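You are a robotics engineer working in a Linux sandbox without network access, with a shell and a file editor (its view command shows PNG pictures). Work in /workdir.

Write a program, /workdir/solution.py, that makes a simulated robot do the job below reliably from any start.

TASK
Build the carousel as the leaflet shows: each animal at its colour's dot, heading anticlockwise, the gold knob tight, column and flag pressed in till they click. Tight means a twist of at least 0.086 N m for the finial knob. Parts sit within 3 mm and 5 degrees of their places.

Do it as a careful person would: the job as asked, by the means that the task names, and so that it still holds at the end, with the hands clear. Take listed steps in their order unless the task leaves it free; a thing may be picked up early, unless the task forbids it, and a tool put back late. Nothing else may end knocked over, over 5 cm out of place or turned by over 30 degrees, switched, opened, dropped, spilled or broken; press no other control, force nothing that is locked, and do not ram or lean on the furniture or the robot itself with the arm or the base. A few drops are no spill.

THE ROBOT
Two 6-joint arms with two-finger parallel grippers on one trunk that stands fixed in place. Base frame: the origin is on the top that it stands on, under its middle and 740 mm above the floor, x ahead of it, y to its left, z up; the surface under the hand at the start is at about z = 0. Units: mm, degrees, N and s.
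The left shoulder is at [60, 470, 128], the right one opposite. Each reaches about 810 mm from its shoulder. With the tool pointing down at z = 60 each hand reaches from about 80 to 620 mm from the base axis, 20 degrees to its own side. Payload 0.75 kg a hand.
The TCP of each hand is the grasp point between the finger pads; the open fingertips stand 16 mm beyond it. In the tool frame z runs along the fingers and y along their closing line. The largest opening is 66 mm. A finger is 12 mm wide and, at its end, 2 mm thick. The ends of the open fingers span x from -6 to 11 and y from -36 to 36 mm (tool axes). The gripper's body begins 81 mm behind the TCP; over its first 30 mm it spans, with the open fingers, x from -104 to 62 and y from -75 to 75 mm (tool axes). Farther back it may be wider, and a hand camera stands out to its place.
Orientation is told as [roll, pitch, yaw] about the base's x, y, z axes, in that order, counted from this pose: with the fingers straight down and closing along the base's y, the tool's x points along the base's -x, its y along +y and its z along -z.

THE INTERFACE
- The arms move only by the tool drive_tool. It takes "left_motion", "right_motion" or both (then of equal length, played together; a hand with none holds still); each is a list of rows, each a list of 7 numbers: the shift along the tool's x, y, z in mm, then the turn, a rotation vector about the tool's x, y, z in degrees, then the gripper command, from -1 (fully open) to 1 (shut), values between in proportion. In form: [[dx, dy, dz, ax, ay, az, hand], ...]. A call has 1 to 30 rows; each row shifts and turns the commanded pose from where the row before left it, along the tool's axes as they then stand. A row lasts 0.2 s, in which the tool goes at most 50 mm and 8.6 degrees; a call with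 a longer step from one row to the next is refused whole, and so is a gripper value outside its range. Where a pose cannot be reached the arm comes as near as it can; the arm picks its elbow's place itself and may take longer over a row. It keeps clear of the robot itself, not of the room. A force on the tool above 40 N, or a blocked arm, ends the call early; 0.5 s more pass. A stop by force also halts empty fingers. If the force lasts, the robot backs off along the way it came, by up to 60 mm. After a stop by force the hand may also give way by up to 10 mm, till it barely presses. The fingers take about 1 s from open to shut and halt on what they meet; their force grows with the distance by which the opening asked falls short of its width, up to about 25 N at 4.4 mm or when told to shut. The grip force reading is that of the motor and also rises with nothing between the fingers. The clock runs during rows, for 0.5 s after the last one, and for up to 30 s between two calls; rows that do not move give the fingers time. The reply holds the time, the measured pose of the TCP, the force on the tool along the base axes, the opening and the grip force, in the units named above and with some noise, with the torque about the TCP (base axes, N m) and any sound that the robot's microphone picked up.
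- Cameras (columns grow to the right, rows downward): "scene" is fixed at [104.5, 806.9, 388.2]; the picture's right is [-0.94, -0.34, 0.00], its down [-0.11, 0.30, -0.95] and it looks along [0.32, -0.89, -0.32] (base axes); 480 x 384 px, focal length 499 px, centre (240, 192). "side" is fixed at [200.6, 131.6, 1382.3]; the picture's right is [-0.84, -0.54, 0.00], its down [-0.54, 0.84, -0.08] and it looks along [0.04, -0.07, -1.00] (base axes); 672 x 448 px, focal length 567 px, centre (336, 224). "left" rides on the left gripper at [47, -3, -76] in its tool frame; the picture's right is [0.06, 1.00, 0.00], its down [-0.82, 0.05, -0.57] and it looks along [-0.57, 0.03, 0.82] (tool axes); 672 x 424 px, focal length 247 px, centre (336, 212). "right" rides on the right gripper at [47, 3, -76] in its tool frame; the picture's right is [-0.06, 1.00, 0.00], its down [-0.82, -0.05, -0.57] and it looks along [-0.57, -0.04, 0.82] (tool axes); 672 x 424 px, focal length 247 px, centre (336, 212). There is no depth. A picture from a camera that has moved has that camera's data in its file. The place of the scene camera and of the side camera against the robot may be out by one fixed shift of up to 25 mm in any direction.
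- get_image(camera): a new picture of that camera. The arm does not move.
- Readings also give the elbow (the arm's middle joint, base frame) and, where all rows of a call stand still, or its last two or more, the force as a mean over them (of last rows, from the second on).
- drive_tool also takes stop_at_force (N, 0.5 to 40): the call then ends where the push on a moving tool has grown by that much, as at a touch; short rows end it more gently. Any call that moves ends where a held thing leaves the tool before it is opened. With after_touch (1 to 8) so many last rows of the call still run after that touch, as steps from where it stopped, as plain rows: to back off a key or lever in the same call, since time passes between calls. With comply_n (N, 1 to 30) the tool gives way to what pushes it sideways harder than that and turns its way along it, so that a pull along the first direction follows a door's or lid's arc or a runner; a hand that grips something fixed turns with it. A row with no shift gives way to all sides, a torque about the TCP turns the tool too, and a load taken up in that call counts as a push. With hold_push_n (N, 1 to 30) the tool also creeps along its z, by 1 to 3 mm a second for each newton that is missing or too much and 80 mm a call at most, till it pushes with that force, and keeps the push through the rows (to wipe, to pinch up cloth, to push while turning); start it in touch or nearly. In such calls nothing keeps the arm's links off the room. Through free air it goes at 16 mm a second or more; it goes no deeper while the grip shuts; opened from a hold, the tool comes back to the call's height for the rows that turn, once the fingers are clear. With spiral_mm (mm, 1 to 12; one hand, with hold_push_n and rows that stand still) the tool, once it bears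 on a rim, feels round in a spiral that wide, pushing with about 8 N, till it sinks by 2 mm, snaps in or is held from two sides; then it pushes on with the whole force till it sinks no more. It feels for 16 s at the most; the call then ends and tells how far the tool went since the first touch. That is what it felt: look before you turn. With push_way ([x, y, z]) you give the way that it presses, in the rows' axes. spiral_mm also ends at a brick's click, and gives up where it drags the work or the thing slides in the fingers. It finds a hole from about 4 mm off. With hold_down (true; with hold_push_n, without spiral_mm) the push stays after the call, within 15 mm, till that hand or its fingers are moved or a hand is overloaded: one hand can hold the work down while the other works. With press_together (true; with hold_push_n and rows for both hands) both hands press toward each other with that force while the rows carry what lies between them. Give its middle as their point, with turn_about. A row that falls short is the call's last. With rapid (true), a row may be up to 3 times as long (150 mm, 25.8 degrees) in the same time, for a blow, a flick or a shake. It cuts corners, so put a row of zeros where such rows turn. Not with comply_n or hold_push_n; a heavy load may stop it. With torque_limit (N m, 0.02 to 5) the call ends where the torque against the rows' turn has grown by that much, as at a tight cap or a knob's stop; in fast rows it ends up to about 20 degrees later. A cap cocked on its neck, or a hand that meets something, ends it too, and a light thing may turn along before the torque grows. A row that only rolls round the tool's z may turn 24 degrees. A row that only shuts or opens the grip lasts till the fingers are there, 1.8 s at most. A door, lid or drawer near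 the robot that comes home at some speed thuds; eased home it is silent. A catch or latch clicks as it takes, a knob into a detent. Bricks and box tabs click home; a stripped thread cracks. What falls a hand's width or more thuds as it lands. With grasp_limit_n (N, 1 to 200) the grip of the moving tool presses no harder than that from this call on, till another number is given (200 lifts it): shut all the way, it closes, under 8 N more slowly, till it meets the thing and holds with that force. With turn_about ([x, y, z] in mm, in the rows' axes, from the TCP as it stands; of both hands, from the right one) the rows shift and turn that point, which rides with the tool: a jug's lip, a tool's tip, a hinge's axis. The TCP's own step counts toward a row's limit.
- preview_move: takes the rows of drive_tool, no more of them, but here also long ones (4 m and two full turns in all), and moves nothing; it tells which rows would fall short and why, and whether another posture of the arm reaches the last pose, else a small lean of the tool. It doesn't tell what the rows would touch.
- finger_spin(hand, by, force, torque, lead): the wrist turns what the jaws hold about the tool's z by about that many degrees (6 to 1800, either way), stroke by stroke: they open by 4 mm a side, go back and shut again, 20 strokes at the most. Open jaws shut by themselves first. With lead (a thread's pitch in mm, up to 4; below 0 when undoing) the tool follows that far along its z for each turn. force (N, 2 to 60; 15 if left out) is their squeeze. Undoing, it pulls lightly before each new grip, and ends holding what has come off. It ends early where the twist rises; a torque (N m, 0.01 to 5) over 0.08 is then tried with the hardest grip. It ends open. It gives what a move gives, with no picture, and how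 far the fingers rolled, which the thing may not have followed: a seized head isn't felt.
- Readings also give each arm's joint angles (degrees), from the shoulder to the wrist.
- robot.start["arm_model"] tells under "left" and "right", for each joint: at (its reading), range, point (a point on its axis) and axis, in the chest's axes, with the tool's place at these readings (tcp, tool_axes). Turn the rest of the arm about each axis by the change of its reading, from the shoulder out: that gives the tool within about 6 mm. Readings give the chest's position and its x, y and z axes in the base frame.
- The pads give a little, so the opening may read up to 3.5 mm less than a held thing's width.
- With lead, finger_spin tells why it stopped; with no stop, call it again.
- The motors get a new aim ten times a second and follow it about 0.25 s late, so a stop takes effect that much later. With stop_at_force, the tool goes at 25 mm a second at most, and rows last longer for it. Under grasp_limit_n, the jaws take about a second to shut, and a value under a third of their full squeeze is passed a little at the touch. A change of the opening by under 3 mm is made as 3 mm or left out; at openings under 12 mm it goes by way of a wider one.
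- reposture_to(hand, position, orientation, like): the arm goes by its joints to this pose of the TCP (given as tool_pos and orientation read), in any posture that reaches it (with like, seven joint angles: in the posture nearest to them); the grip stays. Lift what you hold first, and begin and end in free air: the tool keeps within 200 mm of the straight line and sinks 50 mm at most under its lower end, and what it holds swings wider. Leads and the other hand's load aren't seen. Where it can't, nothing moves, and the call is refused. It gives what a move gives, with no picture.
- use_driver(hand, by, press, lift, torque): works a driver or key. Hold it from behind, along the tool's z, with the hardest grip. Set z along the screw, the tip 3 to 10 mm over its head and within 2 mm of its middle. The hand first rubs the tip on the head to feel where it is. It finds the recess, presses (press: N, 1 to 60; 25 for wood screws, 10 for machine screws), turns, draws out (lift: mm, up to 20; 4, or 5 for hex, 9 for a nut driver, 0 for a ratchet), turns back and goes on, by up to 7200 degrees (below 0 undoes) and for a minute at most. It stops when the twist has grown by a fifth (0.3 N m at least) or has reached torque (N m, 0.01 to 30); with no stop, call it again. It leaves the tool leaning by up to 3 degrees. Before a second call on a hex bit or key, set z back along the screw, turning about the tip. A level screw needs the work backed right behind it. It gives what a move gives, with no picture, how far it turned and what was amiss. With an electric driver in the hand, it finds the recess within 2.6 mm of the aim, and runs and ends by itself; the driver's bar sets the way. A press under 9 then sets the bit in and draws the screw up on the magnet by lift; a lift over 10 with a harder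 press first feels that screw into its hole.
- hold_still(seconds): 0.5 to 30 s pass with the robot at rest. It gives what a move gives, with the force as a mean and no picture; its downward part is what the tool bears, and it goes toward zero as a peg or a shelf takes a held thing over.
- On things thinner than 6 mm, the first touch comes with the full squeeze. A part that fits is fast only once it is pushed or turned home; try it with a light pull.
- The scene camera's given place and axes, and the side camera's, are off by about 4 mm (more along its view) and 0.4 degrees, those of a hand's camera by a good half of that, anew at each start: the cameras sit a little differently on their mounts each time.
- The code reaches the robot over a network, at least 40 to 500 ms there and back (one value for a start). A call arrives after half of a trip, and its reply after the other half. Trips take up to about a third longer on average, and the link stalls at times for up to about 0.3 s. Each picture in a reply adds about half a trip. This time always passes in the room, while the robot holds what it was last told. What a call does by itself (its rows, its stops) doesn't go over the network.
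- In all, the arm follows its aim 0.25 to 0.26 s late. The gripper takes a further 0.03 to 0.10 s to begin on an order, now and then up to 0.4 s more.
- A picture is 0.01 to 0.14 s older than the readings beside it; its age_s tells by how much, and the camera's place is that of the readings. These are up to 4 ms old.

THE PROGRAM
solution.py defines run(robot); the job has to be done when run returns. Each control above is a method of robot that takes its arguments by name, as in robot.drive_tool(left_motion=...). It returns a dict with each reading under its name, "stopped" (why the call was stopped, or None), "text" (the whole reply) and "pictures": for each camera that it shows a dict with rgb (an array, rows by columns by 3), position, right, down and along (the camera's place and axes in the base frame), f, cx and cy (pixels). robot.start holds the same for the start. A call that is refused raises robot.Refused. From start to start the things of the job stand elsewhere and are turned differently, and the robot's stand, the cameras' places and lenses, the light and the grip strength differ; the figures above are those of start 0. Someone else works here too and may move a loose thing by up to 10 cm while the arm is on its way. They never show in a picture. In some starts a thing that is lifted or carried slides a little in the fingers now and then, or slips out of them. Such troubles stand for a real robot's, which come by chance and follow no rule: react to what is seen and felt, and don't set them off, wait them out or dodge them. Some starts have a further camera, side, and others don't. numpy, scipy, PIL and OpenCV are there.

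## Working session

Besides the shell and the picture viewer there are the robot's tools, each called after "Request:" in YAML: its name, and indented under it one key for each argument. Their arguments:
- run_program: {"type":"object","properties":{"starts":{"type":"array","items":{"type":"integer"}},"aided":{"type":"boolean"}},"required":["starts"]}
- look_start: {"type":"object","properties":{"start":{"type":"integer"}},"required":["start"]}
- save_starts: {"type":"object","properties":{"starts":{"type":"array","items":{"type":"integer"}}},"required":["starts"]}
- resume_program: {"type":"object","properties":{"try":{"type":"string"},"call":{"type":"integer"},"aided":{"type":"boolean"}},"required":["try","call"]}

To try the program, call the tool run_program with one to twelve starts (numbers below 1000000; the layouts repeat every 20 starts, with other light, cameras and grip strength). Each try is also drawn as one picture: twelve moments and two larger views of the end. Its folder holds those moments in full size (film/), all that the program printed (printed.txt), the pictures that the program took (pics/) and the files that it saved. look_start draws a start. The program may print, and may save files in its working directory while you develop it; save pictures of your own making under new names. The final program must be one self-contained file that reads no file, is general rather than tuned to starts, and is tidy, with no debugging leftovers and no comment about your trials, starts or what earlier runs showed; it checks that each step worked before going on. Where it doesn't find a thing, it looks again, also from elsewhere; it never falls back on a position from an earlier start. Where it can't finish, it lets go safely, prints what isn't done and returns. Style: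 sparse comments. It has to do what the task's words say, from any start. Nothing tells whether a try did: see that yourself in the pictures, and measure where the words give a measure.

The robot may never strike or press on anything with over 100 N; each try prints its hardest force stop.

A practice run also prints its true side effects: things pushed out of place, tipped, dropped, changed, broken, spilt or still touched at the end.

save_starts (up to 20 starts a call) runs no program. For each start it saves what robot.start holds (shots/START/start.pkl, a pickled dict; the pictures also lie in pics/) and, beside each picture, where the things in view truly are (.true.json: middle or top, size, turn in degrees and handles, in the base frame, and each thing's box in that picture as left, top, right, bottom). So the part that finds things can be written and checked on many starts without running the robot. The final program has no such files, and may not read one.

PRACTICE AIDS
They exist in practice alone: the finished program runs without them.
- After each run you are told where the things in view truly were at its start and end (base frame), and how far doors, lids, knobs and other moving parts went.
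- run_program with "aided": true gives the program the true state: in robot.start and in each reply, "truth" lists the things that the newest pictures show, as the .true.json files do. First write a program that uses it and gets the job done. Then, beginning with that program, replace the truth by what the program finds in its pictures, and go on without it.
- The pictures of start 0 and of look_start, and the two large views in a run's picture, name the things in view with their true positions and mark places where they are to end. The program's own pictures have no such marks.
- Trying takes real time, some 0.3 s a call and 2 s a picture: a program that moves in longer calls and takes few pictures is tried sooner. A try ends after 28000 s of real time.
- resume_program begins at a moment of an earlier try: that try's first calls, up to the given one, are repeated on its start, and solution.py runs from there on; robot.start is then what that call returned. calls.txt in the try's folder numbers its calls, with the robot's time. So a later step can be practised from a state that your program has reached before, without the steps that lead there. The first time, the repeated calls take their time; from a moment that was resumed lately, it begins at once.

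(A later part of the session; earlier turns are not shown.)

```bash
cd /workdir/dev; cat geom.py kin.py kit.py
```

```text
import functools
import itertools

import cv2
import numpy as np
from scipy.sparse.csgraph import dijkstra
from scipy.spatial import ConvexHull, cKDTree
from scipy.spatial.transform import Rotation

UP = np.array([0.0, 0.0, 1.0])
DOWN_POSE = np.diag([-1.0, 1.0, -1.0])


# ---------------------------------------------------------------- poses

def rot(vec):
    return cv2.Rodrigues(np.asarray(vec, float))[0]


def rotvec(R):
    return Rotation.from_matrix(R).as_rotvec()


def rz(deg):
    return rot(UP * np.radians(deg))


def pose(p=(0, 0, 0), R=None):
    T = np.eye(4)
    T[:3, 3] = p
    if R is not None:
        T[:3, :3] = R
    return T


def inv(T):
    return pose(-T[:3, :3].T @ T[:3, 3], T[:3, :3].T)


def apply(T, X):
    return np.asarray(X, float) @ T[:3, :3].T + T[:3, 3]


def nudge(T, d):
    """T shifted by d[:3] and turned about its own origin by d[3:], in the outer axes."""
    return pose(T[:3, 3] + d[:3], rot(d[3:]) @ T[:3, :3])


def between(A, B):
    """The nudge that takes A to B."""
    return np.r_[B[:3, 3] - A[:3, 3], rotvec(B[:3, :3] @ A[:3, :3].T)]


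def blend(A, B, share):
    return nudge(A, between(A, B) * share)


def above(T, by):
    return pose(UP * by) @ T


def behind(T, by):
    return T @ pose(-UP * by)


def leaning(p, heading, lean):
    """A tool pose whose camera faces the heading, with the fingers swung that way by the lean."""
    return pose(p, rz(heading) @ rot([0, -np.radians(lean), 0]) @ DOWN_POSE)


def yaw_of(T):
    return np.degrees(np.arctan2(T[1, 0] - T[0, 1], T[0, 0] + T[1, 1]))


def tilt_of(T):
    return np.degrees(np.arccos(np.clip(T[2, 2], -1, 1)))


def wrap(deg, period=360.0):
    return (deg + period / 2) % period - period / 2


def polar(r, deg):
    a = np.radians(deg)
    return np.stack([r * np.cos(a), r * np.sin(a)], -1)


def unit(v):
    return v / np.maximum(np.linalg.norm(v, axis=-1, keepdims=True), 1e-9)


def norm(v):
    return float(np.linalg.norm(v))


def apart(A, B, mm, deg):
    """How far two poses differ, in steps of that shift or that turn."""
    d = between(A, B)
    return max(norm(d[:3]) / mm, np.degrees(norm(d[3:])) / deg)


def spread(mm, deg):
    """The covariance of a nudge with these standard deviations."""
    return np.diag(np.r_[np.broadcast_to(mm, 3), np.radians(np.broadcast_to(deg, 3))] ** 2)


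# ---------------------------------------------------------------- solids

def slab(o, D, lo, hi):
    with np.errstate(divide='ignore', invalid='ignore'):
        a, b = (lo - o) / D, (hi - o) / D
    return np.minimum(a, b), np.maximum(a, b)


class Cone:
    """A frustum along z, perhaps with painted sectors: (count, first middle, width, paint)."""

    def __init__(self, r0, r1, z0, z1, paint, at=(0, 0), sectors=None):
        self.r0, self.r1, self.z0, self.z1 = r0, r1, z0, z1
        self.paint, self.sectors = paint, sectors
        self.at = np.array([at[0], at[1], 0.0])
        self.slope = (r1 - r0) / (z1 - z0)
        self.middle = self.at + UP * (z0 + z1) / 2
        self.size = np.hypot(max(r0, r1), (z1 - z0) / 2)

    def hit(self, o, D):
        o = o - self.at
        ta, tb = slab(o[2], D[:, 2], self.z0, self.z1)
        r, dr = self.r0 + self.slope * (o[2] - self.z0), self.slope * D[:, 2]
        a = D[:, 0] ** 2 + D[:, 1] ** 2 - dr ** 2
        b = D[:, :2] @ o[:2] - r * dr
        c = o[:2] @ o[:2] - r * r
        with np.errstate(divide='ignore', invalid='ignore'):
            t = (-b - np.sqrt(b * b - a * c)) / a
            t = np.where(a * ta * ta + 2 * b * ta + c <= 0, ta, t)
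            return np.where((t >= ta) & (t <= tb) & (t > 0), t, np.inf)

    def paint_at(self, X):
        if not self.sectors:
            return self.paint
        count, first, width, paint = self.sectors
        off = wrap(np.degrees(np.arctan2(X[:, 1], X[:, 0])) - first, 360 / count)
        return np.where(abs(off) < width / 2, paint, self.paint)

    def points(self):
        n = int(np.hypot(self.z1 - self.z0, self.r1 - self.r0) / 4) + 2
        rings = zip(np.linspace(self.r0, self.r1, n), np.linspace(self.z0, self.z1, n))
        return self.at + [[*polar(r, a), z] for r, z in rings for a in np.arange(0, 360, 360 / max(6, int(1.5 * r)))]

    def curves(self, o, step):
        out = []
        for r, z in [(self.r0, self.z0), (self.r1, self.z1)][int(self.z1 - self.z0 < 0.3):]:
            a = np.linspace(0, 360, max(12, int(6.3 * r / step)), endpoint=False)
            out.append((np.c_[polar(r, a), z + 0 * a], np.c_[polar(1, a + 90), 0 * a]))
        n = int(np.hypot(self.z1 - self.z0, self.r1 - self.r0) / step + 0.5)
        if n:
            z = self.z0 + (np.arange(n) + 0.5) / n * (self.z1 - self.z0)
            r = self.r0 + self.slope * (z - self.z0)
            o = o - self.at
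            c = (self.r0 + self.slope * (o[2] - self.z0)) / max(norm(o[:2]), 1e-6)
            sides = []
            if abs(c) < 1:
                sides = list(np.degrees(np.arctan2(o[1], o[0]) + np.arccos(c) * np.array([1, -1])))
            if self.sectors:
                count, first, width, _ = self.sectors
                sides += [first + k * 360 / count + s * width / 2 for k in range(count) for s in (1, -1)]
            for a in sides:
                out.append((np.c_[polar(r, a), z], np.tile(unit(np.r_[polar(self.slope, a), 1]), (n, 1))))
        return np.vstack([x for x, _ in out]) + self.at, np.vstack([t for _, t in out])


class Plate:
    """A polygon (further loops are holes) drawn out from lo to hi; axes names its u, v and depth."""
    FINE = 4

    def __init__(self, loops, lo, hi, paint, axes='xyz'):
        self.loops = [np.array(loop, float).reshape(-1, 2) for loop in loops]
        self.paint = paint
        self.M = np.eye(3)[['xyz'.index(a) for a in axes]]
        self.lo = np.r_[self.loops[0].min(0), lo]
        self.hi = np.r_[self.loops[0].max(0), hi]
        self.middle = (self.lo + self.hi) / 2 @ self.M
        self.size = norm(self.hi - self.lo) / 2
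        w, h = ((self.hi - self.lo)[:2] * self.FINE + 2).astype(int)
        self.mask = np.zeros((h, w), np.uint8)
        cv2.fillPoly(self.mask, [np.rint((p - self.lo[:2]) * self.FINE).astype(np.int32) for p in self.loops], 1)

    def hit(self, o, D):
        o, D = self.M @ o, D @ self.M.T
        ta, tb = slab(o, D, self.lo, self.hi)
        ta, tb = ta.max(1), tb.min(1)
        out = np.full(len(D), np.inf)
        k = np.flatnonzero((ta <= tb) & (ta > 0))
        t = ta[k, None] + (tb - ta)[k, None] * np.linspace(0, 1, 12)
        uv = np.rint((o[:2] - self.lo[:2] + t[..., None] * D[k, None, :2]) * self.FINE).astype(int)
        out[k] = np.where(self.mask[uv[..., 1], uv[..., 0]], t, np.inf).min(1)
        return out

    def paint_at(self, X):
        return self.paint

    def points(self):
        loop = self.loops[0]
        rim = np.vstack([np.linspace(a, b, int(norm(b - a) / 4) + 2)[1:] for a, b in zip(loop, np.roll(loop, -1, 0))])
        inner = np.argwhere(self.mask[::28, ::28])[:, ::-1] * 28 / self.FINE + self.lo[:2]
        depths = np.linspace(self.lo[2], self.hi[2], int((self.hi[2] - self.lo[2]) / 6) + 2)
        return np.array([[*p, w] for p in np.vstack([rim, inner]) for w in depths]) @ self.M

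    def curves(self, o, step):
        X, T = [], []
        o, depth = self.M @ o, self.hi[2] - self.lo[2]
        for loop in self.loops:
            side = np.roll(loop, -1, 0) - loop
            length = np.linalg.norm(side, axis=1)
            ends = np.cumsum(length)
            s = np.linspace(0, ends[-1], max(12, int(ends[-1] / step)), endpoint=False) + step / 3
            k = np.searchsorted(ends, s % ends[-1])
            along = s % ends[-1] - (ends - length)[k]
            way = unit(side)
            sharp = (way * np.roll(way, 1, 0)).sum(1) < 0.7
            keep = ~(sharp[k] & (along < 1) | np.roll(sharp, -1)[k] & (length[k] - along < 1))
            P = (loop[k] + way[k] * along[:, None])[keep]
            for w in [self.lo[2], self.hi[2]][int(depth < 0.3):]:
                X.append(np.c_[P, np.full(len(P), w)])
                T.append(np.c_[way[k][keep], np.zeros(len(P))])
            facing = side[:, 0] * (o[1] - loop[:, 1]) > side[:, 1] * (o[0] - loop[:, 0])
            n = int(depth / step)
            for corner in loop[facing != np.roll(facing, 1)] if n else []:
                X.append(np.c_[np.tile(corner, (n, 1)), self.lo[2] + (np.arange(n) + 0.5) / n * depth])
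                T.append(np.tile(UP, (n, 1)))
        return np.vstack(X) @ self.M, np.vstack(T) @ self.M


def rect(x0, x1, y0, y1):
    return np.array([[x0, y0], [x1, y0], [x1, y1], [x0, y1]], float)


def block(x0, x1, y0, y1, z0, z1, paint):
    return Plate([rect(x0, x1, y0, y1)], z0, z1, paint)


def oval(u, v, a, b=None):
    return polar(1.003, np.linspace(0, 360, 32, endpoint=False)) * [a, b or a] + [u, v]


def bar(u0, v0, u1, v1, r):
    half = np.degrees(np.arctan2(v1 - v0, u1 - u0)) + np.linspace(-90, 90, 9)
    return np.vstack([polar(r, half) + [u1, v1], polar(r, half + 180) + [u0, v0]])
from geom import *


# ---------------------------------------------------------------- arms

class Chain:
    """An arm's geometry. Joints: azimuth, shoulder, elbow, forearm roll, wrist pitch, wrist roll (radians)."""
    LOW = np.radians([-170, -85, 14, -150, 15, -166])
    HIGH = np.radians([170, 78, 140, 150, 121, 166])

    def __init__(self, model, chest):
        point = np.array(model['point'], float) + chest
        self.shoulder = point[1]
        self.upper = norm(point[3] - point[1])
        self.fore = norm(point[5] - point[3])
        self.hand = norm(np.array(model['tcp']) + chest - point[5])

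    def joints(self, T):
        """The joint angles for a tool pose; beyond reach the elbow's angle comes out as zero."""
        d = T[:3, 3] - self.hand * T[:3, 2] - self.shoulder
        far = min(norm(d), self.upper + self.fore)
        azimuth = np.arctan2(d[1], d[0])
        elbow = np.arccos(np.clip((far ** 2 - self.upper ** 2 - self.fore ** 2) / (2 * self.upper * self.fore), -1, 1))
        shoulder = np.arctan2(norm(d[:2]), d[2]) - np.arctan2(self.fore * np.sin(elbow),
                                                              self.upper + self.fore * np.cos(elbow))
        W = (rot(UP * azimuth) @ rot([0, shoulder + elbow, 0])).T @ T[:3, :3]
        return np.array([azimuth, shoulder, elbow, np.arctan2(W[1, 2], W[0, 2]),
                         np.arccos(np.clip(W[2, 2], -1, 1)), np.arctan2(W[2, 1], -W[2, 0])])

    def frames(self, q):
        """A point on each joint's axis, the axes and the tool's pose."""
        R, p, points, axes = np.eye(3), self.shoulder, [], []
        for angle, k, length in zip(q, (2, 1, 1, 2, 1, 2), (0, self.upper, self.fore, 0, 0, self.hand)):
            points.append(p)
            axes.append(R[:, k])
            R = R @ rot(np.eye(3)[k] * angle)
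            p = p + length * R[:, 2]
        return np.array(points), np.array(axes), pose(p, R)

    def tool(self, q):
        return self.frames(q)[2]

    def room(self, q):
        """Degrees left to the nearest joint limit."""
        return np.degrees(min((q - self.LOW).min(), (self.HIGH - q).min()))
from kin import *


# ---------------------------------------------------------------- the kit

ANY, BLACK, HOLE, WOOD, RED, WHITE, YELLOW, GOLD, BLUE, PALE, GREEN, MOSS, ORANGE, HAND, BAND = range(15)
VAGUE = (BAND,)
SHADES = np.log(12 + np.array([
    (185, 165, 138), (35, 32, 30), (85, 55, 30), (220, 170, 105), (150, 30, 28), (205, 192, 172), (200, 150, 22),
    (165, 118, 38), (45, 82, 132), (110, 130, 145), (95, 155, 108), (45, 85, 52), (195, 88, 30), (30, 27, 24),
    (170, 90, 50)], float))


def contrast(a, b):
    """Weights on log RGB that tell paint b from paint a, mostly by hue, and the step to expect."""
    step = SHADES[b] - SHADES[a]
    grey = step.mean(-1, keepdims=True)
    dark = np.isin(a, (BLACK, HOLE, MOSS, HAND)) | np.isin(b, (BLACK, HOLE, MOSS, HAND))
    weights = unit(np.where(dark[:, None], grey + 0 * step, step - 0.85 * grey))
    vague = np.isin(a, VAGUE) | np.isin(b, VAGUE)
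    return weights, np.where(vague, 0, (weights * step).sum(-1))


class Grip:
    """A way to hold a part: the tool's pose in the part's frame; final if the part can be mounted so."""

    def __init__(self, T, width, cost, final):
        self.T, self.width, self.cost, self.final = T, width, cost, final


def grips(points, pad, width, best, leans, headings=range(0, 360, 15), final=True):
    """The earlier points and the leans near the best one are preferred."""
    return [Grip(behind(leaning(point, heading, lean), pad), width, 0.5 * i + abs(lean - best) / 20, final)
            for i, point in enumerate(points) for heading in headings for lean in leans]


class Kind:
    """A part's shape; it looks the same after a turn by period (0: round), and much the same after twin."""

    def __init__(self, pieces, period, twin=360, step=15, holder=(), ways=(), depth=0.0, rise=25.0):
        self.pieces, self.period, self.twin, self.step = pieces, period, twin, step
        self.holder, self.grips, self.depth, self.rise = list(holder), ways, depth, rise
        cloud = np.vstack([piece.points() for piece in pieces])
        self.cloud = cloud[np.unique(np.rint(cloud / 3.5), axis=0, return_index=True)[1]]
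        self.middle = UP * cloud[:, 2].max() / 2
        self.hull = cloud[ConvexHull(cloud).vertices]

    def resting(self, R):
        """That attitude, on the ground and with the part's middle over the origin."""
        return pose(-np.r_[(R @ self.middle)[:2], (self.hull @ R[2]).min()], R)

    def upright(self):
        return [pose(R=rz(yaw)) for yaw in np.arange(0, min(self.period, self.twin) or 1, self.step)]


DECK = 40.0
TRAY_FLOOR = 4.0
DOTS = ORANGE, GREEN, BLACK, BLUE


def plinth():
    rim, square, long, wide, hole, dot = 89.4, 11.3, 18.3, 7.2, 5.3, 7.9
    pieces = [Cone(90, 90, 0, DECK - 0.15, BAND), Cone(rim, rim, DECK - 0.15, DECK, WOOD),
              block(-square, square, -square, square, DECK, DECK + 0.05, HOLE)]
    for k, paint in enumerate(DOTS):
        pieces += [Cone(dot, dot, DECK + 0.25, DECK + 0.45, paint, polar(76, 90 * k)),
                   Cone(hole, hole, DECK, DECK + 0.05, HOLE, polar(75, 90 * k + 45)),
                   Plate([rect(55 - wide, 55 + wide, -long, long) @ rz(90 * k)[:2, :2].T], DECK, DECK + 0.05, HOLE)]
    return pieces


def animal(paint, shapes, mark, marks):
    """Heads along x, with the origin under the middle of its tab."""
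    long, wide, thick = 17.4, 6.8, 7.0
    legs = [rect(-18.0, -9.4, 21, 40), rect(4.9, 13.8, 21, 40)]
    pieces = ([block(-long, long, -wide, wide, 0, 20.7, paint)]
              + [Plate([shape], -thick, thick, paint, 'xzy') for shape in legs + shapes]
              + [Plate([shape], -thick - 0.15, thick + 0.15, mark, 'xzy') for shape in marks])
    rails = [block(-17, 17, y, y + 5, 0, 8, BAND) for y in (-12.5, 7.5)]
    ways = [grip for heading, side in ((0, 1), (180, -1)) for lean in range(-40, 56, 5)
            for grip in grips([(-2 - 6 * side * np.sign(lean), 0, 47)], 8, 2 * thick, 30, [lean], [heading])]
    return Kind(pieces, 360, holder=rails, ways=ways, depth=17.5)


def tiger():
    return animal(ORANGE, [bar(-11.2, 45.2, 7.9, 45.2, 9.0), oval(17.6, 54.3, 10.0, 8.9), oval(13.7, 64.0, 3.0),
                           bar(-17.8, 47.4, -25.3, 54.6, 2.5), bar(-25.1, 53.9, -25.2, 64.0, 2.5)],
                  BLACK, [rect(-13.3, -10.6, 44.0, 52.8) + [7 * k, 0] for k in range(3)])


def elephant():
    return animal(BLUE, [oval(-3.1, 46.5, 18.6, 14.8), oval(14.7, 54.4, 10.9, 10.9), bar(23.2, 52.0, 26.9, 33.8, 3.4)],
                  PALE, [oval(8.8, 52.6, 6.0, 9.1)])


def turtle():
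    spots = [oval(-13.9 + 11 * k, 37.4, 4.4) for k in range(3)] + [oval(-7.9 + 10 * k, 48.3, 4.4) for k in range(2)]
    return animal(GREEN, [oval(-2.9, 28.7, 21.9, 28.4)[:17], oval(23.0, 45.3, 6.8, 5.4),
                          bar(13.3, 31.7, 22.1, 43.2, 3.3)], MOSS, spots)


def tapir():
    return animal(BLACK, [oval(-3.4, 46.7, 19.4, 13.4), oval(16.7, 48.1, 9.5, 7.1), bar(22.5, 47.6, 27.3, 41.2, 2.9),
                          oval(12.5, 59.8, 2.8, 4.3)],
                  WHITE, [oval(-9.3, 48.7, 11.9, 10.1)])


def pole():
    first, wide, step, r = 22.4, 7.0, 15.1, 5.05
    pieces = ([Cone(5, 5, 0, 111, WHITE), Cone(5, 1.2, 111, 118, WHITE)]
              + [Cone(r, r, first + step * k, first + wide + step * k, RED) for k in range(5)])
    ways = grips([(0, 0, 75), (0, 0, 95)], 4, 10, 35, (20, 35, 50))
    return Kind(pieces, 0, holder=[Cone(9, 9, 0, 22, BAND)], ways=ways, depth=17.5)


def column():
    half, foot, top, body, flange, dowel = 10.9, 17.0, 103.0, 12.9, 15.9, 6.0
    pieces = [block(-half, half, -half, half, 0, foot, WOOD), Cone(flange, flange, foot, 25.0, YELLOW),
              Cone(body, body, 20, 98, YELLOW), Cone(flange, flange, 95.3, top, YELLOW),
              Cone(dowel, dowel, top, 154.7, WOOD)]
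    ways = grips([(0, 0, 45)], 4, 2 * body, 50, (50, 57))
    return Kind(pieces, 90, step=90, holder=[Cone(19, 19, 0, 16, BAND)], ways=ways, depth=foot)


def canopy():
    a = np.linspace(0, 360, 96, endpoint=False)
    holes = [oval(*polar(75, 45 + 90 * k), 6.2) for k in range(4)]
    stripes = 8, -11.25, 22.5, WHITE
    plate, knee, waist, hub, bore = 8.0, 40.6, 15.1, 16.8, 6.4
    pieces = [Plate([polar(85.6 + 4.0 * abs(np.cos(np.radians(6 * a))), a)] + holes, 0, plate, RED),
              Cone(62.8, knee, plate, waist, RED, sectors=stripes), Cone(knee, 15, waist, 28.9, RED, sectors=stripes),
              Cone(hub, hub, 26, 39.6, RED), Cone(bore, bore, 39.65, 39.75, BLACK)]
    ways = grips([(0, 0, 35)], 11, 2 * hub, 10, (0, 10, 20, 30))
    return Kind(pieces, 90, twin=45, step=5, ways=ways, depth=51.7, rise=12)


def knob():
    base, rim, neck, bore = 14.9, 11.8, 11.0, 3.6
    pieces = [Cone(base, base, 0, rim, GOLD), Cone(base, 13.6, rim, 15.0, GOLD), Cone(neck, neck, 12, 23.6, GOLD),
              Cone(bore, bore, 23.65, 23.75, BLACK)]
    ways = (grips([(0, 0, 8)], 11, 2 * base, -20, (0, 3, 6))
            + grips([(0, 0, 9)], 10, 2 * base, 15, (15, 30), final=False))
    return Kind(pieces, 0, ways=ways, depth=12.1, rise=10)


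def flag():
    collar, stick, half, low = 7.8, 2.5, 1.5, 7.6
    pieces = [Cone(3, 3, 0, low, WOOD), Cone(collar, collar, low, 18.4, BLUE), Cone(stick, stick, 17, 47.2, WOOD),
              Plate([[(2, 30.6), (25.0, 38.0), (2, 45.6)]], -half, half, BLUE, 'xzy')]
    ways = grips([(0, 0, 14)], 10, 2 * collar, 25, (10, 25, 40), range(-90, 91, 15))
    return Kind(pieces, 360, step=24, holder=[Cone(8, 8, 0, 7, BAND)], ways=ways, depth=low, rise=15)


PLINTH = Kind(plinth(), 360, twin=90, step=6)
ANIMALS = {'tiger': tiger(), 'turtle': turtle(), 'tapir': tapir(), 'elephant': elephant()}
COLUMN, POLE, CANOPY, KNOB, FLAG = column(), pole(), canopy(), knob(), flag()
```

```bash
cd /workdir/dev; cat world.py
```

```text
from kit import *


# ---------------------------------------------------------------- estimate

def skew(v):
    return np.array([[0, -v[2], v[1]], [v[2], 0, -v[0]], [-v[1], v[0], 0]])


def twists_at(p, R):
    """Twists, taken at the base's origin, of shifts along and turns about the axes R at p."""
    return np.block([[R, skew(p) @ R], [np.zeros((3, 3)), R]])


class Belief:
    """One Gaussian over the errors of the arms, the cameras and the things' poses."""

    def __init__(self):
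        self.P = np.zeros((0, 0))
        self.nodes = []

    def add(self, node, cov):
        n = len(self.P)
        node.cols = slice(n, n + len(cov))
        self.P = np.pad(self.P, (0, len(cov)))
        self.nodes.append(node)
        self.loosen(node, cov)

    def loosen(self, node, cov, keep=1.0):
        self.P[node.cols] *= keep
        self.P[:, node.cols] *= keep
        self.P[node.cols, node.cols] += cov

    def step(self, dx):
        for node in self.nodes:
            node.shift(dx[node.cols])

    def slope(self, thing, other):
        """How the thing, seen from the other, is nudged by each unknown."""
        J = np.zeros((6, len(self.P)))
        thing.add_twists(J, 1)
        if other:
            other.add_twists(J, -1)
        J[:3] -= skew(thing.T[:3, 3]) @ J[3:]
        return J

    def doubt(self, thing, other, loose=()):
        G = self.slope(thing, other)
        return G @ self.P @ G.T + sum(G[:, node.cols] @ node.play @ G[:, node.cols].T for node in loose)

    def update(self, thing, other, T, info):
        """Takes in that the thing is at T as seen from the other, with that information matrix."""
        start = other.T
        seen, total = inv(start) @ T, np.zeros(len(self.P))
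        for _ in range(3):
            turn = np.kron(np.eye(2), other.T[:3, :3] @ start[:3, :3].T)
            G, L = self.slope(thing, other), turn @ info @ turn.T
            K = self.P @ G.T @ np.linalg.solve(np.eye(6) + L @ G @ self.P @ G.T, L)
            dx = K @ (between(thing.T, other.T @ seen) + G @ total) - total
            self.step(dx)
            total += dx
        self.P -= K @ G @ self.P
        self.P = (self.P + self.P.T) / 2


class Node:
    """A frame with an uncertain pose in its parent's frame."""

    def __init__(self, belief, cov, local=None, parent=None):
        self.belief, self.parent = belief, parent
        self.local = np.eye(4) if local is None else local
        belief.add(self, cov)

    @property
    def T(self):
        return self.parent.T @ self.local if self.parent else self.local

    def shift(self, d):
        self.local = nudge(self.local, d)

    def add_twists(self, J, sign):
        if self.parent:
            self.parent.add_twists(J, sign)
        J[:, self.cols] += sign * twists_at(self.T[:3, 3], self.parent.T[:3, :3] if self.parent else np.eye(3))


class Tool:
    """A hand's true pose: its reading, put right for joint offsets, sag and the arm's seat."""

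    def __init__(self, belief, chain):
        self.chain, self.x = chain, np.zeros(14)
        self.read = self.known = None
        belief.add(self, np.diag(np.r_[np.radians([2.5] * 6 + [1.0] * 5), 1.0, 1.0, 1.0] ** 2))

    def model(self, read):
        q = self.chain.joints(read)
        points, axes, _ = self.chain.frames(q)
        lever = np.cross(axes, apply(read, [-10, 0, -120]) - points)[:, 2] / 1000
        gains = np.c_[np.eye(6), np.diag(lever)[:, 1:5], np.eye(6)[1] * np.sin(q[1]) * 0.3]
        bent = self.chain.frames(q + gains @ self.x[:11])
        T = pose(self.x[11:]) @ bent[2] @ inv(self.chain.tool(q)) @ read
        return T, np.c_[np.r_[np.cross(bent[0], bent[1]).T, bent[1].T] @ gains, np.eye(6)[:, :3]]

    def reading_for(self, T):
        read = T
        for _ in range(3):
            read = read @ inv(self.model(read)[0]) @ T
        return read

    def set(self, read):
        self.read, self.known = read, None

    @property
    def T(self):
        self.known = self.known or self.model(self.read)
        return self.known[0]

    def shift(self, d):
        self.x, self.known = self.x + d, None

    def add_twists(self, J, sign):
        self.known = self.known or self.model(self.read)
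        J[:, self.cols] += sign * self.known[1]


class Thing(Node):
    def __init__(self, belief, name, kind):
        super().__init__(belief, spread(1, 1))
        self.name, self.kind, self.pieces = name, kind, kind.pieces + kind.holder
        self.found, self.play = False, spread(1, 1)

    def put(self, T, play, parent=None, pivot=None):
        """Sets the pose anew; play is how it may come to differ, in the parent's axes and about the pivot."""
        self.parent, self.found = parent, True
        self.local = inv(parent.T) @ T if parent else T
        lever = np.eye(6) if pivot is None else twists_at(pivot - self.local[:3, 3], np.eye(3))
        self.play = lever @ play @ lever.T
        self.belief.loosen(self, self.play, 0)

    def stack(self):
        """The thing and those that it sits in."""
        return [self] + (self.parent.stack() if isinstance(self.parent, Thing) else [])

    @property
    def middle(self):
        return apply(self.T, self.kind.middle)


# ---------------------------------------------------------------- pictures

GAMMA = 2.2


def picture_pose(picture):
    U, _, V = np.linalg.svd(np.c_[picture['right'], picture['down'], picture['along']])
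    return pose(picture['position'], U @ V)


class View:
    def __init__(self, picture, node):
        self.rgb = np.asarray(picture['rgb'], np.float32)
        self.light = 255 * (self.rgb / 255) ** GAMMA
        self.soft = cv2.GaussianBlur(np.log(self.rgb + 12), (0, 0), 1.2)
        self.f, self.centre = picture['f'], np.array([picture['cx'], picture['cy']]) - 0.5
        self.corner = np.array(self.rgb.shape[1::-1]) - 1
        self.node, self.covered = node, None

    def project(self, X):
        Y = apply(inv(self.node.T), X)
        return Y[..., :2] / np.maximum(Y[..., 2:], 1) * self.f + self.centre

    def shows(self, uv, border=4):
        return (uv > border).all(-1) & (uv < self.corner - border).all(-1)

    def cover(self, bodies):
        """Marks what these bodies take up of the picture."""
        grid = np.stack(np.meshgrid(*[np.arange(0, n + 4, 4) for n in self.corner]), -1)
        who = cast(bodies, self.node.T[:3, 3], self.rays(grid.reshape(-1, 2)))[2]
        self.covered = (who >= 0).reshape(grid.shape[:2])

    def free(self, uv):
        cell = np.clip(uv / 4 + 0.5, 0, self.corner // 4).astype(int)
        return self.shows(uv) & ~self.covered[cell[..., 1], cell[..., 0]]

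    def rays(self, uv):
        return unit(np.c_[(uv - self.centre) / self.f, np.ones(len(uv))]) @ self.node.T[:3, :3].T

    def slopes(self, X, n, origin):
        """Pixels that the points move along n as their body is nudged about the origin."""
        C = self.node.T
        Y = apply(inv(C), X)
        g = np.c_[n, -(n * Y[:, :2]).sum(1) / Y[:, 2]] * (self.f / Y[:, 2:]) @ C[:3, :3].T
        return np.c_[g, np.cross(X - origin, g)]


class Prospect(View):
    """What a camera would take in from another pose."""

    def __init__(self, view, T):
        self.f, self.centre, self.corner = view.f, view.centre, view.corner
        self.node, self.T = self, T


def sample(image, uv):
    flat = uv.reshape(-1, uv.shape[-2], 2).astype(np.float32)
    out = cv2.remap(image, flat, None, cv2.INTER_LINEAR, borderMode=cv2.BORDER_REPLICATE)
    return out.reshape(uv.shape[:-1] + (3,))


def cast(bodies, eye, D):
    """Depth, paint and number of the body that each ray meets first."""
    depth, paint, who = np.full(len(D), np.inf), np.full(len(D), ANY), np.full(len(D), -1)
    for i, (pieces, T) in enumerate(bodies):
        o, rays = apply(inv(T), eye), D @ T[:3, :3]
        m = np.array([piece.middle for piece in pieces]) - o
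        near = np.maximum(m @ rays.T, 0) ** 2 > ((m * m).sum(1) - [piece.size ** 2 for piece in pieces])[:, None]
        for j in np.flatnonzero(near.any(1)):
            k = np.flatnonzero(near[j])
            t = pieces[j].hit(o, rays[k])
            nearer = t < depth[k]
            k = k[nearer]
            depth[k], who[k] = t[nearer], i
            paint[k] = pieces[j].paint_at(o + rays[k] * depth[k, None])
    return depth, paint, who


class Edges:
    """Points on those colour borders of a body that a view should show."""

    def __init__(self, view, pieces, T, others, side=1.5, gap=3.5, border=4):
        eye = view.node.T[:3, 3]
        o = apply(inv(T), eye)
        curves = [p.curves(o, max(1.0, gap * norm(p.middle - o) / view.f)) for p in pieces if p.paint not in VAGUE]
        X, way = np.vstack([c[0] for c in curves]), np.vstack([c[1] for c in curves])
        uv = view.project(apply(T, X))
        k = view.shows(uv, border)
        X, uv = X[k], uv[k]
        W = apply(T, X)
        n = unit(view.project(apply(T, X + 0.1 * way[k])) - uv)[:, ::-1] * [-1, 1]
        across = np.array([-side, side, 0, -side - 3, side + 3])
        rays = view.rays((uv[:, None] + across[:, None] * n[:, None]).reshape(-1, 2))
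        depth, paint, who = [a.reshape(-1, 5) for a in cast([(pieces, T)] + others, eye, rays)]
        nearer = np.linalg.norm(W - eye, axis=1)[:, None] - depth
        k = (who[:, :2] == 0).any(1) & (nearer[:, 2] < 2.5) & ~((who != 0) & (nearer > 4))[:, :2].any(1)
        k &= ~((paint == HAND) & (who != 0)).any(1)
        self.weights, size = contrast(paint[:, 0], paint[:, 1])
        k &= size > 0.2
        self.X, self.n, self.weights = X[k], n[k], self.weights[k] / size[k, None]

    def __len__(self):
        return len(self.X)

    def strength(self, view, uv, k, side):
        step = sample(view.soft, uv + side * self.n[k]) - sample(view.soft, uv - side * self.n[k])
        return np.clip((step * self.weights[k]).sum(-1), -0.4, 0.7)

    def few(self, count):
        return np.linspace(0, len(self) - 1, min(count, len(self))).astype(int)

    def match(self, view, uv, span):
        """Offsets along the normals to the borders that the picture shows, and where there is one."""
        s = np.arange(-span - 3, span + 3.1, 0.5)
        line = uv[:, None] + s[:, None] * self.n[:, None]
        along = (self.n[:, ::-1] * [-1, 1])[:, None]
        C = sum(sample(view.light, line + j * along) for j in (-1, 0, 1)) / 3
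        level = (np.log(255 * (C / 255) ** (1 / GAMMA) + 12) * self.weights[:, None]).sum(-1)
        step, s = level[:, 9:-3] - level[:, 3:-9], s[6:-6]
        peak = np.pad((step[:, 1:-1] >= step[:, :-2]) & (step[:, 1:-1] > step[:, 2:]), ((0, 0), (1, 1)))
        score = (peak & (step > 0.25)) * np.minimum(step, 0.7) * np.exp(-0.5 * (s / (0.8 * span)) ** 2)
        j, rows = score.argmax(1), np.arange(len(uv))
        window = C[rows[:, None], j[:, None] + np.arange(2, 11)]
        window = window - window[:, :1]
        mix = (window * window[:, -1:]).sum(-1) / np.maximum((window[:, -1:] ** 2).sum(-1), 0.01)
        return s[j] + 2.25 - 0.5 * np.clip(mix, -0.1, 1.1).sum(1), score[rows, j] > 0


class Fit:
    """A body's pose in one view, found from a guess and its covariance."""
    FLOOR = spread(0.12, 0.08)

    def __init__(self, view, pieces, guess, doubt, others, rng, start=None):
        self.T, self.quality, self.count = guess if start is None else start, 0.0, 0
        edges = Edges(view, pieces, self.T, others)
        self.count = len(edges)
        if self.count < 12:
            return
        prior = np.linalg.inv(doubt)
        if start is None:
            self.grope(view, edges, doubt, rng)
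        for i, span in enumerate((6, 5, 4, 3, 2.5, 2, 2)):
            if i in (2, 5) and apart(drawn, self.T, 0.5, 1) > 1 or i == 0:
                edges, drawn = Edges(view, pieces, self.T, others), self.T
            self.count = len(edges)
            if self.count < 12:
                return
            W = apply(self.T, edges.X)
            offset, found = edges.match(view, view.project(W), span)
            J, d = view.slopes(W, edges.n, self.T[:3, 3]), np.zeros(6)
            for scale in (span / 2, span / 4, span / 4):
                w = found / (1 + ((offset - J @ d) / scale) ** 2) ** 2 / (0.3 ** 2 * (2 + self.count / 40))
                info, pull = J.T @ (w[:, None] * J), J.T @ (w * offset)
                d = np.linalg.solve(info + prior, pull + prior @ between(self.T, guess))
            origin, self.T = self.T, nudge(self.T, d)
        self.edges, self.good = edges, found & (abs(offset - J @ d) < 0.9)
        self.quality = self.good.mean()
        self.seen = nudge(origin, np.linalg.solve(info + 0.01 * prior, pull + 0.01 * prior @ d))
        self.info = np.linalg.solve(np.eye(6) + info @ self.FLOOR, info)
        away = between(guess, self.T)
        self.surprise = np.sqrt(away @ prior @ away)

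    def grope(self, view, edges, doubt, rng):
        """Tries random poses within the doubt, ever closer round the best so far."""
        k = edges.few(90)
        root, guess = np.linalg.cholesky(doubt), self.T
        arm = edges.X[k] @ guess[:3, :3].T
        blur = np.sqrt(np.mean((view.slopes(arm + guess[:3, 3], edges.n[k], guess[:3, 3]) @ root) ** 2) * 6)
        best, scale = np.zeros(6), 1.3
        while blur * scale > 1.5:
            z = best + scale * np.r_[np.zeros((1, 6)), rng.normal(size=(int(min(2500, 150 * blur * scale)), 6))]
            d = z @ root.T
            X = guess[:3, 3] + d[:, None, :3] + arm @ Rotation.from_rotvec(d[:, 3:]).as_matrix().transpose(0, 2, 1)
            uv = view.project(X)
            score = (edges.strength(view, uv, k, np.clip(0.4 * blur * scale, 2, 3.5)) * view.shows(uv)).mean(1)
            best, scale = z[np.argmax(score - 0.003 * (z * z).sum(1))], scale * 0.45
        self.T = nudge(guess, root @ best)


def scan(view, pieces, rests, centre, reach, keep):
    """The likeliest poses within reach of a centre, for the given ways to rest."""
    hits, count = [], int(np.ceil(reach / 60))
    tile = 2 * reach / count
    shifts = np.array([(x, y, 0) for x, y in itertools.product(np.arange(-tile / 2, tile / 2, 3.5), repeat=2)])
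    for ij in itertools.product(np.arange(count) - (count - 1) / 2, repeat=2):
        middle = centre + tile * np.r_[ij, 0]
        near = shifts[on_table(middle + shifts) & view.shows(view.project(middle + shifts), -40)]
        for rest in rests if len(near) else []:
            T = pose(middle) @ rest
            edges = Edges(view, pieces, T, [], side=2, gap=5, border=-120)
            if len(edges) < 10:
                continue
            k = edges.few(50)
            uv = view.project(apply(T, edges.X[k]) + near[:, None])
            free = view.free(uv)
            score = (edges.strength(view, uv, k, 2.5) * free).sum(1) / (0.5 * free.sum(1) + 0.5 * len(k) + 6)
            for _ in range(2):
                hits.append((score.max(), pose(near[score.argmax()]) @ T))
                score[np.linalg.norm(near - near[score.argmax()], axis=1) < 25] = -1
    best = []
    for _, T in sorted(hits, key=lambda hit: -hit[0])[:200]:
        if len(best) < keep and all(apart(T, B, 12, 20) > 1 for B in best):
            best.append(T)
    return best


def on_table(X):
    return (X[..., 0] > 60) & (X[..., 0] < 500) & (abs(X[..., 1]) < 620)
```

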